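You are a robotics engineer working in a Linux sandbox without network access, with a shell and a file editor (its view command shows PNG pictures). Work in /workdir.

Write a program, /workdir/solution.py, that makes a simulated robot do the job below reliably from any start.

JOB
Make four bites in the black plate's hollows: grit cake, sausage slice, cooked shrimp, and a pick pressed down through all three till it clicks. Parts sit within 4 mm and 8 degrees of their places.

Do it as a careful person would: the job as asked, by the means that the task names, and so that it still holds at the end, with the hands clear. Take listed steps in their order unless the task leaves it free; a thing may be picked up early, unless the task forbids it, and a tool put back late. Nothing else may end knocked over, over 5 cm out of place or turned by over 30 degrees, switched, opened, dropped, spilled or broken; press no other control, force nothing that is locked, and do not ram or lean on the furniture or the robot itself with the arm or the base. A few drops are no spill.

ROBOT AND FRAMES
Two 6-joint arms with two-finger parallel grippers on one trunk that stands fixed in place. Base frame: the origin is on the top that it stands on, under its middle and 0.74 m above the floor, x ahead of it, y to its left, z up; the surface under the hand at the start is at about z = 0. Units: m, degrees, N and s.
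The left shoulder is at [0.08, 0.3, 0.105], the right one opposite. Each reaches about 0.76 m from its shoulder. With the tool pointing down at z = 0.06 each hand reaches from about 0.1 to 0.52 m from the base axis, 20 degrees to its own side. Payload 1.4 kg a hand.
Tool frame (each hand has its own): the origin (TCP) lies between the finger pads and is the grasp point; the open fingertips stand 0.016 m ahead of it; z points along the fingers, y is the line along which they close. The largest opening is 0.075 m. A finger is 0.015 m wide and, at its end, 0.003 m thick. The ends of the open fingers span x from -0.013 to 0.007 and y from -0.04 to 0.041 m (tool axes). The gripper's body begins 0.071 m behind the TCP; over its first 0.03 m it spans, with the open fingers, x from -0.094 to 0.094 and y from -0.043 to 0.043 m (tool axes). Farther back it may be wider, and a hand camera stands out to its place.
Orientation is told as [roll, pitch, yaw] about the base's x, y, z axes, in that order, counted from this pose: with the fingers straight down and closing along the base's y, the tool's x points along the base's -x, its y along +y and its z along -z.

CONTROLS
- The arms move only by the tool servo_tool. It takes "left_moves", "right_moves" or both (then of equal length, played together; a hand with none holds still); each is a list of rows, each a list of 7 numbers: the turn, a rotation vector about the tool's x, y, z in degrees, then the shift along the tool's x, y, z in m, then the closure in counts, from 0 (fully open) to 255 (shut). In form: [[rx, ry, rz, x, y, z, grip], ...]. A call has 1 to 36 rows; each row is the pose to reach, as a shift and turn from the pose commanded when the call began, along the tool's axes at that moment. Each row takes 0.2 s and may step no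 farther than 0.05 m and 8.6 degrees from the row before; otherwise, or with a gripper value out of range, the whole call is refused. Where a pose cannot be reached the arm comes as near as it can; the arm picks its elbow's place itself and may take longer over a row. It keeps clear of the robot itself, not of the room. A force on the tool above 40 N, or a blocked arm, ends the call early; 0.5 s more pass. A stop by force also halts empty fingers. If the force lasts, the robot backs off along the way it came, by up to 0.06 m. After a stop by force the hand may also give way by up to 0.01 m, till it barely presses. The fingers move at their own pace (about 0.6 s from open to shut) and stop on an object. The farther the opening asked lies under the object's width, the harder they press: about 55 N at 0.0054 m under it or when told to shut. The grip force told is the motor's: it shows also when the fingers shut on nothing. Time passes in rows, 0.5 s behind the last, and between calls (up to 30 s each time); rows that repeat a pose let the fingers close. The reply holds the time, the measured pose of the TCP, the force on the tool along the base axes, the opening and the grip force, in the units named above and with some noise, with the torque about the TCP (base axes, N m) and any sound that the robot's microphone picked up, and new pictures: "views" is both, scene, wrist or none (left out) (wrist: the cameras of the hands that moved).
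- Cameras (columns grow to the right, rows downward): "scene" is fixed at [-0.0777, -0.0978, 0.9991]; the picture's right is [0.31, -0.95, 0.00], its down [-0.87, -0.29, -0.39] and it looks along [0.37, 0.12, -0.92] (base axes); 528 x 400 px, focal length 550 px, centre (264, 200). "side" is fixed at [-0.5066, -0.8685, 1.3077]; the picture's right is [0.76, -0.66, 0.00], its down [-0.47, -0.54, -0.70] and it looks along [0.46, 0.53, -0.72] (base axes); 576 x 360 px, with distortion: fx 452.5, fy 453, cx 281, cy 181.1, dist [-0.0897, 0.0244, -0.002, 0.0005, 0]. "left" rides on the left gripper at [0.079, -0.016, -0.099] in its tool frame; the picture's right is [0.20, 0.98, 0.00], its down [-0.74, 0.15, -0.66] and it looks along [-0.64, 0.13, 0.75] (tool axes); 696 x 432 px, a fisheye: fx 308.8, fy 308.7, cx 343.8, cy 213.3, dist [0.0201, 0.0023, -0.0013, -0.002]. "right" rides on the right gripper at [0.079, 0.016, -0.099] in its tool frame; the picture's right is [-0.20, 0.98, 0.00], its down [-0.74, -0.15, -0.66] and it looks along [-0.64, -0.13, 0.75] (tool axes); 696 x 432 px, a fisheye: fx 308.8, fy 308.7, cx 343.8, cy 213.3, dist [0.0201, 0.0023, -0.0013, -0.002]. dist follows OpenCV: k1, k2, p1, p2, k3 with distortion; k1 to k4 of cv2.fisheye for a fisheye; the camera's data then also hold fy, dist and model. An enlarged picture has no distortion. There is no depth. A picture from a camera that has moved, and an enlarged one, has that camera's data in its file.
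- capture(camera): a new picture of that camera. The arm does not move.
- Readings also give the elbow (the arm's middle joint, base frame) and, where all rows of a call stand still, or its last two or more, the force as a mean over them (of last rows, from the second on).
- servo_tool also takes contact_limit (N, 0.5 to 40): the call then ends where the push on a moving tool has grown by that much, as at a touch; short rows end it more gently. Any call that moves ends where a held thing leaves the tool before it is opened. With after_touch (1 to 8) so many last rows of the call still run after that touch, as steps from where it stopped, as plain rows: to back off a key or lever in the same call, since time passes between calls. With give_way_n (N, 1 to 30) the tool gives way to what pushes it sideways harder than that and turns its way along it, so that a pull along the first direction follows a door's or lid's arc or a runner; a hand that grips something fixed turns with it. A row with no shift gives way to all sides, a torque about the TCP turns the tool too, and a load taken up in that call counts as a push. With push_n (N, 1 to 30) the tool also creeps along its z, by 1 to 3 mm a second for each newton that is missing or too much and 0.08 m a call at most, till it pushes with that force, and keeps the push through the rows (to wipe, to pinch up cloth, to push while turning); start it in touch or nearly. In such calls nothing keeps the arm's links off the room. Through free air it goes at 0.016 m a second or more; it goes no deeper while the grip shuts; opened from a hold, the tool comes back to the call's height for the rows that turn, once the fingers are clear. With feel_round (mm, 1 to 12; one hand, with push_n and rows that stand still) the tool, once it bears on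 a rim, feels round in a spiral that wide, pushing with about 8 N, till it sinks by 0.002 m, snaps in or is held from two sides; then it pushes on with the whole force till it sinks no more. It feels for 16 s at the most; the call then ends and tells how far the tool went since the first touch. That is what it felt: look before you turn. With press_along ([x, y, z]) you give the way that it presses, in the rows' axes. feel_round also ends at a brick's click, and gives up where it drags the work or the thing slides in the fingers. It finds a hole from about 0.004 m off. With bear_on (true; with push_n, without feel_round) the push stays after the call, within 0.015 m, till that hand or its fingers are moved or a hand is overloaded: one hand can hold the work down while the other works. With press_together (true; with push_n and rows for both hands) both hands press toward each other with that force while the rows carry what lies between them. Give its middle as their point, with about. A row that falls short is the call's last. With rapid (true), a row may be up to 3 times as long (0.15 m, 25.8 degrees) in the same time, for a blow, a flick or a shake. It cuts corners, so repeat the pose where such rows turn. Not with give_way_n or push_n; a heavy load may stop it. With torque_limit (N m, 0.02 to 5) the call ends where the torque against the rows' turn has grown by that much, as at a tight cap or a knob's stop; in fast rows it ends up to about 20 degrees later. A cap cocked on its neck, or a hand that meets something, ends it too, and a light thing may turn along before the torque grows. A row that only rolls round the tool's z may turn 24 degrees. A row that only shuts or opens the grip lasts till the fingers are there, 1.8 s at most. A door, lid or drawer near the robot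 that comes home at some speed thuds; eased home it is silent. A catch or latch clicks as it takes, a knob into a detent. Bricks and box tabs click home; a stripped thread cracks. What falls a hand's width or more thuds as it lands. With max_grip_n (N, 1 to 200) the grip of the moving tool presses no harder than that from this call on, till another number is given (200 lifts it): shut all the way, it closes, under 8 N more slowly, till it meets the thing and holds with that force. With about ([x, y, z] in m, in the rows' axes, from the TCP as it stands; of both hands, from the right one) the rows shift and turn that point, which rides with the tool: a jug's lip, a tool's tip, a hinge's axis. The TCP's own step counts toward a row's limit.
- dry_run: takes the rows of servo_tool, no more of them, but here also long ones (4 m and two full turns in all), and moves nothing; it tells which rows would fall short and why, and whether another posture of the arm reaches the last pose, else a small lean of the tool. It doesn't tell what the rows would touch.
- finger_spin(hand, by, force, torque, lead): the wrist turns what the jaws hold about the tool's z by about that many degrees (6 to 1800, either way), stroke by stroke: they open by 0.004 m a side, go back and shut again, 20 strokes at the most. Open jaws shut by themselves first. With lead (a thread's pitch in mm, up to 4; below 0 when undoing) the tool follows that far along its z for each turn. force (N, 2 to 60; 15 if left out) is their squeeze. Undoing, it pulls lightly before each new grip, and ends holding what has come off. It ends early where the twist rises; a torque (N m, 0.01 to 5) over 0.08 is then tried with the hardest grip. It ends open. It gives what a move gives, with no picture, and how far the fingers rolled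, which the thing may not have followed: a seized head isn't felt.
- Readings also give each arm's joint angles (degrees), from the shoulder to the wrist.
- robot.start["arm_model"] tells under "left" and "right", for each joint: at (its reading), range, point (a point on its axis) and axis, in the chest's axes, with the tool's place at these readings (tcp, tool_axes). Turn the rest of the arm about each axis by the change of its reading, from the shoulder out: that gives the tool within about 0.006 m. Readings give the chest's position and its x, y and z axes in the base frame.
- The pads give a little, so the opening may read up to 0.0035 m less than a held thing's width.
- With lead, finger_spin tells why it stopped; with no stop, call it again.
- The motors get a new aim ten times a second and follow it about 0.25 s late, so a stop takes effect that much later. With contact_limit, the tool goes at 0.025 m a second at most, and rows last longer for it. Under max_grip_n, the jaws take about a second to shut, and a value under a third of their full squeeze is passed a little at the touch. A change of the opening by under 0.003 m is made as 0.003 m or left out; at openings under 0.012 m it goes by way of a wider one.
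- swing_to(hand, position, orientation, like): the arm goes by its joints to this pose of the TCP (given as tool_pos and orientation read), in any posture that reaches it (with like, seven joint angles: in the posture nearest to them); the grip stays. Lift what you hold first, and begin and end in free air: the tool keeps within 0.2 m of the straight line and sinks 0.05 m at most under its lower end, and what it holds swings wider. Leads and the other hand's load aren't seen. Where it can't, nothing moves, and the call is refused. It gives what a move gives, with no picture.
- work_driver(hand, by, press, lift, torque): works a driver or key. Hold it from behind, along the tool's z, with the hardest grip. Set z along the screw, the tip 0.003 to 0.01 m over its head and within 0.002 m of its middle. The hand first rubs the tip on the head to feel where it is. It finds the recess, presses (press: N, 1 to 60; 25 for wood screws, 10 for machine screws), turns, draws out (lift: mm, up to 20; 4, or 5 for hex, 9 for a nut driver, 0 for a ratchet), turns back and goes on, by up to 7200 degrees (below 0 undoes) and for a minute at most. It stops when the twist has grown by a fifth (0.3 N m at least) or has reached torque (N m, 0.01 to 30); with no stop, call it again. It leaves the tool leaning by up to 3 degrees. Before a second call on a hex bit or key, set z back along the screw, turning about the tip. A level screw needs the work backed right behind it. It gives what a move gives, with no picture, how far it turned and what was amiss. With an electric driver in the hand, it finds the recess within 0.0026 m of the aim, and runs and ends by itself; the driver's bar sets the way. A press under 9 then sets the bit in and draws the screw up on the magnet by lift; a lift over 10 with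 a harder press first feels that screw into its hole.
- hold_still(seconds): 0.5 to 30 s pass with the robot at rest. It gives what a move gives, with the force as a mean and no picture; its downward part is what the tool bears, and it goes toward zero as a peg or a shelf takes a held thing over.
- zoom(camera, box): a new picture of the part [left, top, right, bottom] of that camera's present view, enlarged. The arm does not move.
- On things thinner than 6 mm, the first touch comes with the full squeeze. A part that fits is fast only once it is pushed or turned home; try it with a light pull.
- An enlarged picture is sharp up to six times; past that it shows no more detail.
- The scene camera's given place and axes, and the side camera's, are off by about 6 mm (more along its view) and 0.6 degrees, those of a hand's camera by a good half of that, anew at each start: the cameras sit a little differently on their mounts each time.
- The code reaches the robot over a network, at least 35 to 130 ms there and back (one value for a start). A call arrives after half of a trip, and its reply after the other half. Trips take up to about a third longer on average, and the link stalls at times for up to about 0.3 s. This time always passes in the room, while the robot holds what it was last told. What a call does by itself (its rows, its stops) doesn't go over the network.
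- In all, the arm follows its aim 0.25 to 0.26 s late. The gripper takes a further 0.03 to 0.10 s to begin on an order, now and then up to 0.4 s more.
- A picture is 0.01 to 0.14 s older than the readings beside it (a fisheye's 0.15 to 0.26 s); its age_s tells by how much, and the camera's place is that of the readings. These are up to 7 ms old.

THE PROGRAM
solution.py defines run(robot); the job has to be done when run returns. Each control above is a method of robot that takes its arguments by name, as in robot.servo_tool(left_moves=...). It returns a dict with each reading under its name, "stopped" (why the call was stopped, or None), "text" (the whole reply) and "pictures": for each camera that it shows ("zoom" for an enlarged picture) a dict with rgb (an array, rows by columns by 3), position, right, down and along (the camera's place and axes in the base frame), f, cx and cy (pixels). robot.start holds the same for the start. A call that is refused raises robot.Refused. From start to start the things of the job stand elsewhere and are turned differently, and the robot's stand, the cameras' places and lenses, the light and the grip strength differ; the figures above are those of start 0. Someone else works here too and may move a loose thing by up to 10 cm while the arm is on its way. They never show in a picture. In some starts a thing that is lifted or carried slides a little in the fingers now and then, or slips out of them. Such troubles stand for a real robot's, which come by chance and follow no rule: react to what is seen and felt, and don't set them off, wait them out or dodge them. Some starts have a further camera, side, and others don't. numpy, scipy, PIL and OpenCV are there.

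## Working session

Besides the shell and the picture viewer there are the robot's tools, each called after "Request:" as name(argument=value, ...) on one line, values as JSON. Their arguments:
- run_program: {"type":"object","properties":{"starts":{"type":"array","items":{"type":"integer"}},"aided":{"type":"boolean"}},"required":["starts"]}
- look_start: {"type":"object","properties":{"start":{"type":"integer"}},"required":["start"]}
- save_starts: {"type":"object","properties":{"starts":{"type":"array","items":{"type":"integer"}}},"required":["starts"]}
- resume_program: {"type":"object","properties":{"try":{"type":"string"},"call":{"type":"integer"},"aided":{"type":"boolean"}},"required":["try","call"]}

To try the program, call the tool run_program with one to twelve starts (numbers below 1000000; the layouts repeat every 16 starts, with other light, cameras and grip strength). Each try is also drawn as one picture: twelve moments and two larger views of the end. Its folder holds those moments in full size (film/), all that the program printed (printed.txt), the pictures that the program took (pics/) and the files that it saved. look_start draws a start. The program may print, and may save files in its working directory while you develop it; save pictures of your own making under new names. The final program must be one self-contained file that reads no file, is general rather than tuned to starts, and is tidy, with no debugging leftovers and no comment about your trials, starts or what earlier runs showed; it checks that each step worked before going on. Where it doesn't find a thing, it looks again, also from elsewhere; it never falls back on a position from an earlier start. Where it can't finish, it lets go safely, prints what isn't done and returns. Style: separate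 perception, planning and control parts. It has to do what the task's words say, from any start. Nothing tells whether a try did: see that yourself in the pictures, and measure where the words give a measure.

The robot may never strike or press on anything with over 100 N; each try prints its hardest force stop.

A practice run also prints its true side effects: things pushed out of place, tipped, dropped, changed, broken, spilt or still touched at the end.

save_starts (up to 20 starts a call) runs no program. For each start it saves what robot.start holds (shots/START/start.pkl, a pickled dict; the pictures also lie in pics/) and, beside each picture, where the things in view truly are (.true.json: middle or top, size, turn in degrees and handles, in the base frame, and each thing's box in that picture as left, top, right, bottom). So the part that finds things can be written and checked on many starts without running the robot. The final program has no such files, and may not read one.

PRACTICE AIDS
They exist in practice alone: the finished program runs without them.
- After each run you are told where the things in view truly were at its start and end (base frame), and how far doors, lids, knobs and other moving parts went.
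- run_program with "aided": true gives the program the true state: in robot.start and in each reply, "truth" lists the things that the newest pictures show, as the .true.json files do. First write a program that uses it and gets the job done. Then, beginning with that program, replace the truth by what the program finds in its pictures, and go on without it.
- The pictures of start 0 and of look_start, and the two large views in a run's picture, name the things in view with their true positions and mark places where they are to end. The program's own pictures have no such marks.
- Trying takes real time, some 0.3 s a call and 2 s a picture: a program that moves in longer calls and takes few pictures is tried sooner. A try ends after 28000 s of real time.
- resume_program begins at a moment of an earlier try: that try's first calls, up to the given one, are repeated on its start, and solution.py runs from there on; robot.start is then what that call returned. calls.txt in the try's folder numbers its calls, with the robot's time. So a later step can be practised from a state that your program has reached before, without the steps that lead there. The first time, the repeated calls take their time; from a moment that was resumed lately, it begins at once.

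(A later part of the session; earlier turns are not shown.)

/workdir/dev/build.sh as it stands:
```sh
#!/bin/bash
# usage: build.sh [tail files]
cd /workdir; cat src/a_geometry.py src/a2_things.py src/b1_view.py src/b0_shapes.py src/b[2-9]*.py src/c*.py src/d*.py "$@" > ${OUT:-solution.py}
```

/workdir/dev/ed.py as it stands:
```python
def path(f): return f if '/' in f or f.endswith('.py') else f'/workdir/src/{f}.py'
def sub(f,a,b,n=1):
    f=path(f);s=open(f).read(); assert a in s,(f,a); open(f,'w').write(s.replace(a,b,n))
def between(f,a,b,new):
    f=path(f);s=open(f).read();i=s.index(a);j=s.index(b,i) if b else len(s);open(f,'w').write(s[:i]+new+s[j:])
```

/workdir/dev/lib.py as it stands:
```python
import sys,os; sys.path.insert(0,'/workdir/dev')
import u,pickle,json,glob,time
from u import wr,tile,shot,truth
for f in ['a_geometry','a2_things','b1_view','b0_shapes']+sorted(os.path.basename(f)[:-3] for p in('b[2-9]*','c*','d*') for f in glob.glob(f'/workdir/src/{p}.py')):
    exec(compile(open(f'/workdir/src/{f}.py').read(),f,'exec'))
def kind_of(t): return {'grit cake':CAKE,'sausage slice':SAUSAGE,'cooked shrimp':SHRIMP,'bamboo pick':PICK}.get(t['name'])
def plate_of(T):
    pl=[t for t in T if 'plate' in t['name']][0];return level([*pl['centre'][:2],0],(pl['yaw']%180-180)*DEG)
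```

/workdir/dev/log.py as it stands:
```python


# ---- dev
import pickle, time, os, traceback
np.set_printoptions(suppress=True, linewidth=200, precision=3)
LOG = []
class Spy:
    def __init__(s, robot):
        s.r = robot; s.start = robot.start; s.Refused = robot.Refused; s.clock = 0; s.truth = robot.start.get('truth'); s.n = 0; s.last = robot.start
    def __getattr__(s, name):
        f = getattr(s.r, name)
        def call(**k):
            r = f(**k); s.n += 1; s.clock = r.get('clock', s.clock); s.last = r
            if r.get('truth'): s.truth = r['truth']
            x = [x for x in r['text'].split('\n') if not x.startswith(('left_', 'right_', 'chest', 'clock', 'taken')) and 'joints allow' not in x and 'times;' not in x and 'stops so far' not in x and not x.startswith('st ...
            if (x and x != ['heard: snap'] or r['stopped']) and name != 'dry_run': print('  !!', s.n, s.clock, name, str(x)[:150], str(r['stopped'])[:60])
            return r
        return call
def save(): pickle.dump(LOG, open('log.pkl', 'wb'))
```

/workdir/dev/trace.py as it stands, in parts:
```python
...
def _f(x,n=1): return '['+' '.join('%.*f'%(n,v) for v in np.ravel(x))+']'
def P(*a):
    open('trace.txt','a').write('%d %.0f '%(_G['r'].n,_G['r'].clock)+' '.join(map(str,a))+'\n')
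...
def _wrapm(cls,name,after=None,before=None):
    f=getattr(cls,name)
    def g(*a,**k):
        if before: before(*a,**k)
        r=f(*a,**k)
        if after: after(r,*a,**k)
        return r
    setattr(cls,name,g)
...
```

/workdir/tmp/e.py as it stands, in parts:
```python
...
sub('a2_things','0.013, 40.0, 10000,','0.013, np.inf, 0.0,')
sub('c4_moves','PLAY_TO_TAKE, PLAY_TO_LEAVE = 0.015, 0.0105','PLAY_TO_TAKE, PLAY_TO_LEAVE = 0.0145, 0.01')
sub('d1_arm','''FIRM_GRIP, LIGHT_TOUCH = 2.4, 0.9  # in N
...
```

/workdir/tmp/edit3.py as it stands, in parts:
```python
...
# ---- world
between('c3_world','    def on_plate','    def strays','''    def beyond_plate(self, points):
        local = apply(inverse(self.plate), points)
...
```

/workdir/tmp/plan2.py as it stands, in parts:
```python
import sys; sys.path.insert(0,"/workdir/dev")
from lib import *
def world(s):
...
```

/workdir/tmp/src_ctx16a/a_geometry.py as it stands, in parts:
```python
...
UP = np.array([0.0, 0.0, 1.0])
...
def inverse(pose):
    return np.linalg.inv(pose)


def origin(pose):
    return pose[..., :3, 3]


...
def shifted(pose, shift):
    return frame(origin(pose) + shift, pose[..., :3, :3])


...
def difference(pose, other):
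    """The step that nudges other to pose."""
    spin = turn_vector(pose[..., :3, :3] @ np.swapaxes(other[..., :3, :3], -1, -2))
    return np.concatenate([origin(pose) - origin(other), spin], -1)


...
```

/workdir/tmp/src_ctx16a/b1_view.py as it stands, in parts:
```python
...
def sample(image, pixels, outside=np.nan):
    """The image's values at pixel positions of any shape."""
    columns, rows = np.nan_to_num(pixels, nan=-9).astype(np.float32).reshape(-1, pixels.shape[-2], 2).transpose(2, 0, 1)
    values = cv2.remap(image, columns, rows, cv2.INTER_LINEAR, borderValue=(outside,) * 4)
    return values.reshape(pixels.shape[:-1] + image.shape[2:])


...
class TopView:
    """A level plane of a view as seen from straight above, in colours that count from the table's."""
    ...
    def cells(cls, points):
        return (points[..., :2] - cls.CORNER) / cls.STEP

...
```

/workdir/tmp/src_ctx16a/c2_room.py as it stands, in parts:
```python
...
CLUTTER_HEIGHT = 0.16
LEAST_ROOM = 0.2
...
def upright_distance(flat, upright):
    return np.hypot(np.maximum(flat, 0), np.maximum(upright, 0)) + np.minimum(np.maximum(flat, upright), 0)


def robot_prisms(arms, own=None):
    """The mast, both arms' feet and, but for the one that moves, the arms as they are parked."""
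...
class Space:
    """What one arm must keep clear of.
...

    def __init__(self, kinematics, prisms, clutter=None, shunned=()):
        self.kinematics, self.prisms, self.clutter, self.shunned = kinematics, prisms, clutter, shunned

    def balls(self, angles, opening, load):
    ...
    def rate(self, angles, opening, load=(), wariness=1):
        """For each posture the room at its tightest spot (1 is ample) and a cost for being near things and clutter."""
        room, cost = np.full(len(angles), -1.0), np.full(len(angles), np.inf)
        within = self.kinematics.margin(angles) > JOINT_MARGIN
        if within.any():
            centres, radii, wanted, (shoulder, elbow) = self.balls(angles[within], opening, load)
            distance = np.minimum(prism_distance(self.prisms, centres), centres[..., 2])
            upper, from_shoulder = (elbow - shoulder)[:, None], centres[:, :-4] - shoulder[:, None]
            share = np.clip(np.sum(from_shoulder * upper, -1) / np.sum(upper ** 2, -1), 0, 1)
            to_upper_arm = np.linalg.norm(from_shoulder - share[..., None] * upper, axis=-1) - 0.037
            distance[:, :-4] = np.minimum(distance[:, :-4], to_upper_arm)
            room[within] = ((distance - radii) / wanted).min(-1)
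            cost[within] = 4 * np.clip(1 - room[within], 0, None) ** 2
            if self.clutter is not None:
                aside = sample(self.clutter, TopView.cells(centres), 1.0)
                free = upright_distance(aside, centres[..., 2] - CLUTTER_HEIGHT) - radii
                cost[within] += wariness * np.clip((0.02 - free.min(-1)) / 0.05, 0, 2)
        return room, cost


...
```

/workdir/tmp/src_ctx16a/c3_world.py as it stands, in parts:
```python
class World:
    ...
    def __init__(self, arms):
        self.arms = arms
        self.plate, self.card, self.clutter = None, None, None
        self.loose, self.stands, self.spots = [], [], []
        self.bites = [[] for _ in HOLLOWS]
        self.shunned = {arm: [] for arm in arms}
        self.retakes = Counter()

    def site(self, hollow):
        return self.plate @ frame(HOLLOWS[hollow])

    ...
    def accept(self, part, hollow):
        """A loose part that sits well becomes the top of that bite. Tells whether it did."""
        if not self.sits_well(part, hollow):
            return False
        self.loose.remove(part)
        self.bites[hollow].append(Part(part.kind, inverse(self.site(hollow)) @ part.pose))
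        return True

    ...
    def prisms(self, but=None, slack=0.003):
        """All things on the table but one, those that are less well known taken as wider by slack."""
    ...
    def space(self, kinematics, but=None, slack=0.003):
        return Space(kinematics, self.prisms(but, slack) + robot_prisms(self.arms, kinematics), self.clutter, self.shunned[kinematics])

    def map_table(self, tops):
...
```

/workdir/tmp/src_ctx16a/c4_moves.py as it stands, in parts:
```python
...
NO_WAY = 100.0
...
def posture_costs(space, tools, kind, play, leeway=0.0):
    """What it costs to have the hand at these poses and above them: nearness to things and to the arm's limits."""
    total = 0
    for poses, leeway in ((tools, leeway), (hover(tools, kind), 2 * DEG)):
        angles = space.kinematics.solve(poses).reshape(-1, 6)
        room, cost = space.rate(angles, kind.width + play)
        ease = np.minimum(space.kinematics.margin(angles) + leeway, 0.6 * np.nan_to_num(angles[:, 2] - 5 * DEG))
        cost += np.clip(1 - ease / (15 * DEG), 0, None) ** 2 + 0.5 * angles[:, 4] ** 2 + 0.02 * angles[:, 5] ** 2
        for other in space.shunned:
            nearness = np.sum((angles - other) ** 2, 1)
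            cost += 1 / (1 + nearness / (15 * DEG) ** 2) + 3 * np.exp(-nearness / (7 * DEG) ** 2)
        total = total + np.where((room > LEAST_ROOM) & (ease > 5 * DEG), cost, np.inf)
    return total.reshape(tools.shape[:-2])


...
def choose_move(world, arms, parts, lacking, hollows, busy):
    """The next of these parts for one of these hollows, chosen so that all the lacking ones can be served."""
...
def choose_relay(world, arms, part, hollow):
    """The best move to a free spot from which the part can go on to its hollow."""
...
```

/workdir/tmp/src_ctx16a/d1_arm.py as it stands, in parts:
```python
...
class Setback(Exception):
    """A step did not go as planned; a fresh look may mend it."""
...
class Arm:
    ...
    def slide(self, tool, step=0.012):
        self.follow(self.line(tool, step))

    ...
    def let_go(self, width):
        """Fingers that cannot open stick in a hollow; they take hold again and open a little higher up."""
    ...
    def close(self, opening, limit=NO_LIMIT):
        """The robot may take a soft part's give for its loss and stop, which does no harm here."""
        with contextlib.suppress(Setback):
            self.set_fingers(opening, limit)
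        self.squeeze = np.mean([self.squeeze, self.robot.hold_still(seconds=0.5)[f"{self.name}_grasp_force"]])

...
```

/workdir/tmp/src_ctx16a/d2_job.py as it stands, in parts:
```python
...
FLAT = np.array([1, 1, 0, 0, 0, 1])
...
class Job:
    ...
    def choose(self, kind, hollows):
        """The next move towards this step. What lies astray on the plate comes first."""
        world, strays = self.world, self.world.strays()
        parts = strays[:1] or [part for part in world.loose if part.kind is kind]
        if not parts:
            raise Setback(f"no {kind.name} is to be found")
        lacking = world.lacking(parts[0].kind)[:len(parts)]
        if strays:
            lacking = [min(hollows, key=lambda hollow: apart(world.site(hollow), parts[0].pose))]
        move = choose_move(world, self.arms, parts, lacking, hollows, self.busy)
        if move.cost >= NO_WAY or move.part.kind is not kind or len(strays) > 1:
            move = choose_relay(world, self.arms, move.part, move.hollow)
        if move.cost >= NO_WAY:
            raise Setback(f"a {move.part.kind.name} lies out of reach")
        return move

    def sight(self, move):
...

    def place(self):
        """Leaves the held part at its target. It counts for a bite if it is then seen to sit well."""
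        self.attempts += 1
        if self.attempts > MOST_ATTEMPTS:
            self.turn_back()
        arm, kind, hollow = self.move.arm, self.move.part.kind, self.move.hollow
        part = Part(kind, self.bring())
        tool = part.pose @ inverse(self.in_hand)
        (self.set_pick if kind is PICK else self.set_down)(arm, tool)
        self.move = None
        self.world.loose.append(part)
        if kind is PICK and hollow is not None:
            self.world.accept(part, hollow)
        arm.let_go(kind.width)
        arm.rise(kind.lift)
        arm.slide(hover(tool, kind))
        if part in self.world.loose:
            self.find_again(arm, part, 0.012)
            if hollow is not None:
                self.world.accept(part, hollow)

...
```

```bash
cd /workdir && python - <<'E'
import sys; sys.path.insert(0,'/workdir/dev')
from ed import *
sub('c2_room','''    def __init__(self, kinematics, prisms, clutter=None, shunned=()):
        self.kinematics, self.prisms, self.clutter, self.shunned = kinematics, prisms, clutter, shunned
''','''    def __init__(self, kinematics, prisms, clutter, shunned, least_room):
        self.kinematics, self.prisms, self.clutter = kinematics, prisms, clutter
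        self.shunned, self.least_room = shunned, least_room
''')
sub('c2_room','''            if self.clutter is not None:
                aside = sample(self.clutter, TopView.cells(centres), 1.0)
                free = upright_distance(aside, centres[..., 2] - CLUTTER_HEIGHT) - radii
                cost[within] += wariness * np.clip((0.02 - free.min(-1)) / 0.05, 0, 2)
''','''            if self.clutter is not None:
                aside = sample(self.clutter, TopView.cells(centres), 1.0)
                free = upright_distance(aside, centres[..., 2] - CLUTTER_HEIGHT) - radii
                cost[within] += wariness * np.clip((0.02 - free.min(-1)) / 0.05, 0, 2)
''')
sub('c3_world','''        self.retakes = Counter()
''','''        self.retakes = Counter()
        self.least_room = LEAST_ROOM
''')
sub('c3_world','''        return Space(kinematics, self.prisms(but, slack) + robot_prisms(self.arms, kinematics), self.clutter, self.shunned[kinematics])
''','''        prisms = self.prisms(but, slack) + robot_prisms(self.arms, kinematics)
        return Space(kinematics, prisms, self.clutter, self.shunned[kinematics], self.least_room)
''')
sub('c4_moves','(room > LEAST_ROOM)','(room > space.least_room)')
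sub('d2_job','''        move = choose_move(world, self.arms, parts, lacking, hollows, self.busy)
        if move.cost >= NO_WAY or move.part.kind is not kind or len(strays) > 1:
            move = choose_relay(world, self.arms, move.part, move.hollow)
        if move.cost >= NO_WAY:
            raise Setback(f"a {move.part.kind.name} lies out of reach")
        return move
''','''        for world.least_room in (LEAST_ROOM, 0, -LEAST_ROOM):
            move = choose_move(world, self.arms, parts, lacking, hollows, self.busy)
            if move.cost >= NO_WAY or move.part.kind is not kind or len(strays) > 1:
                move = choose_relay(world, self.arms, move.part, move.hollow)
            if move.cost < NO_WAY:
                return move
        raise Setback(f"a {move.part.kind.name} lies out of reach")
''')
sub('d2_job','"""The next move towards this step. What lies astray on the plate comes first."""','"""The next move towards this step, with less room if it must be. What lies astray on the plate comes first."""')
sub('d2_job','''    def place(self):
''','''    def centre_bite(self, arm, tool, hollow):
        """The press drags a bite aside; it is eased back to the hollow's middle by its pick."""
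        tool = shifted(tool, (origin(self.world.site(hollow)) - origin(tool @ self.in_hand)) * FLAT[:3])
        for _ in range(3):
            miss = difference(tool, arm.tool)
            if np.linalg.norm(miss[:2]) < 0.0008:
                break
            arm.slide(shifted(tool, (0.0005 - miss[2]) * UP))

    def place(self):
''')
sub('d2_job','''            self.world.accept(part, hollow)
        arm.let_go(kind.width)
''','''            self.world.accept(part, hollow)
            self.centre_bite(arm, tool, hollow)
        arm.let_go(kind.width)
''')
E
cat >> dev/trace.py <<'E'
_wrapm(Job,'centre_bite',lambda r,j,a,t,h:P('  centred',h,_f(origin(inverse(j.world.site(h))@a.tool@j.in_hand)*1e3),'calls',_G['r'].n-_G['n0']),lambda *a:_G.update(n0=_G['r'].n))
E
sed -i 's/^_wrapm(Arm,.slide.,lambda r,a,t,\*s:s and P/_wrapm(Arm,"slide",lambda r,a,t,*s:(s or origin(t)[2]<0.11 and a.closure==SHUT) and P/' dev/trace.py; grep -n slide dev/trace.py; dev/build.sh dev/log.py dev/trace.py; python -c "import solution"; grep -n "Space(" tmp/plan2.py src/*
```

```text
56:_wrapm(Arm,"slide",lambda r,a,t,*s:(s or origin(t)[2]<0.11 and a.closure==SHUT) and P('  slide',_f(difference(a.tool,t)*_U)))
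src/c3_world.py:122:        return Space(kinematics, prisms, self.clutter, self.shunned[kinematics], self.least_room)
```

```bash
cd /workdir && python - <<'E'
import sys; sys.path.insert(0,'/workdir/dev')
from ed import *
sub('d2_job','''            self.centre_bite(arm, tool, hollow)
''','''            with contextlib.suppress(Setback):
                self.centre_bite(arm, tool, hollow)
''')
E
dev/build.sh dev/log.py dev/trace.py; python -c "import solution"
```

```text
(no output)
```

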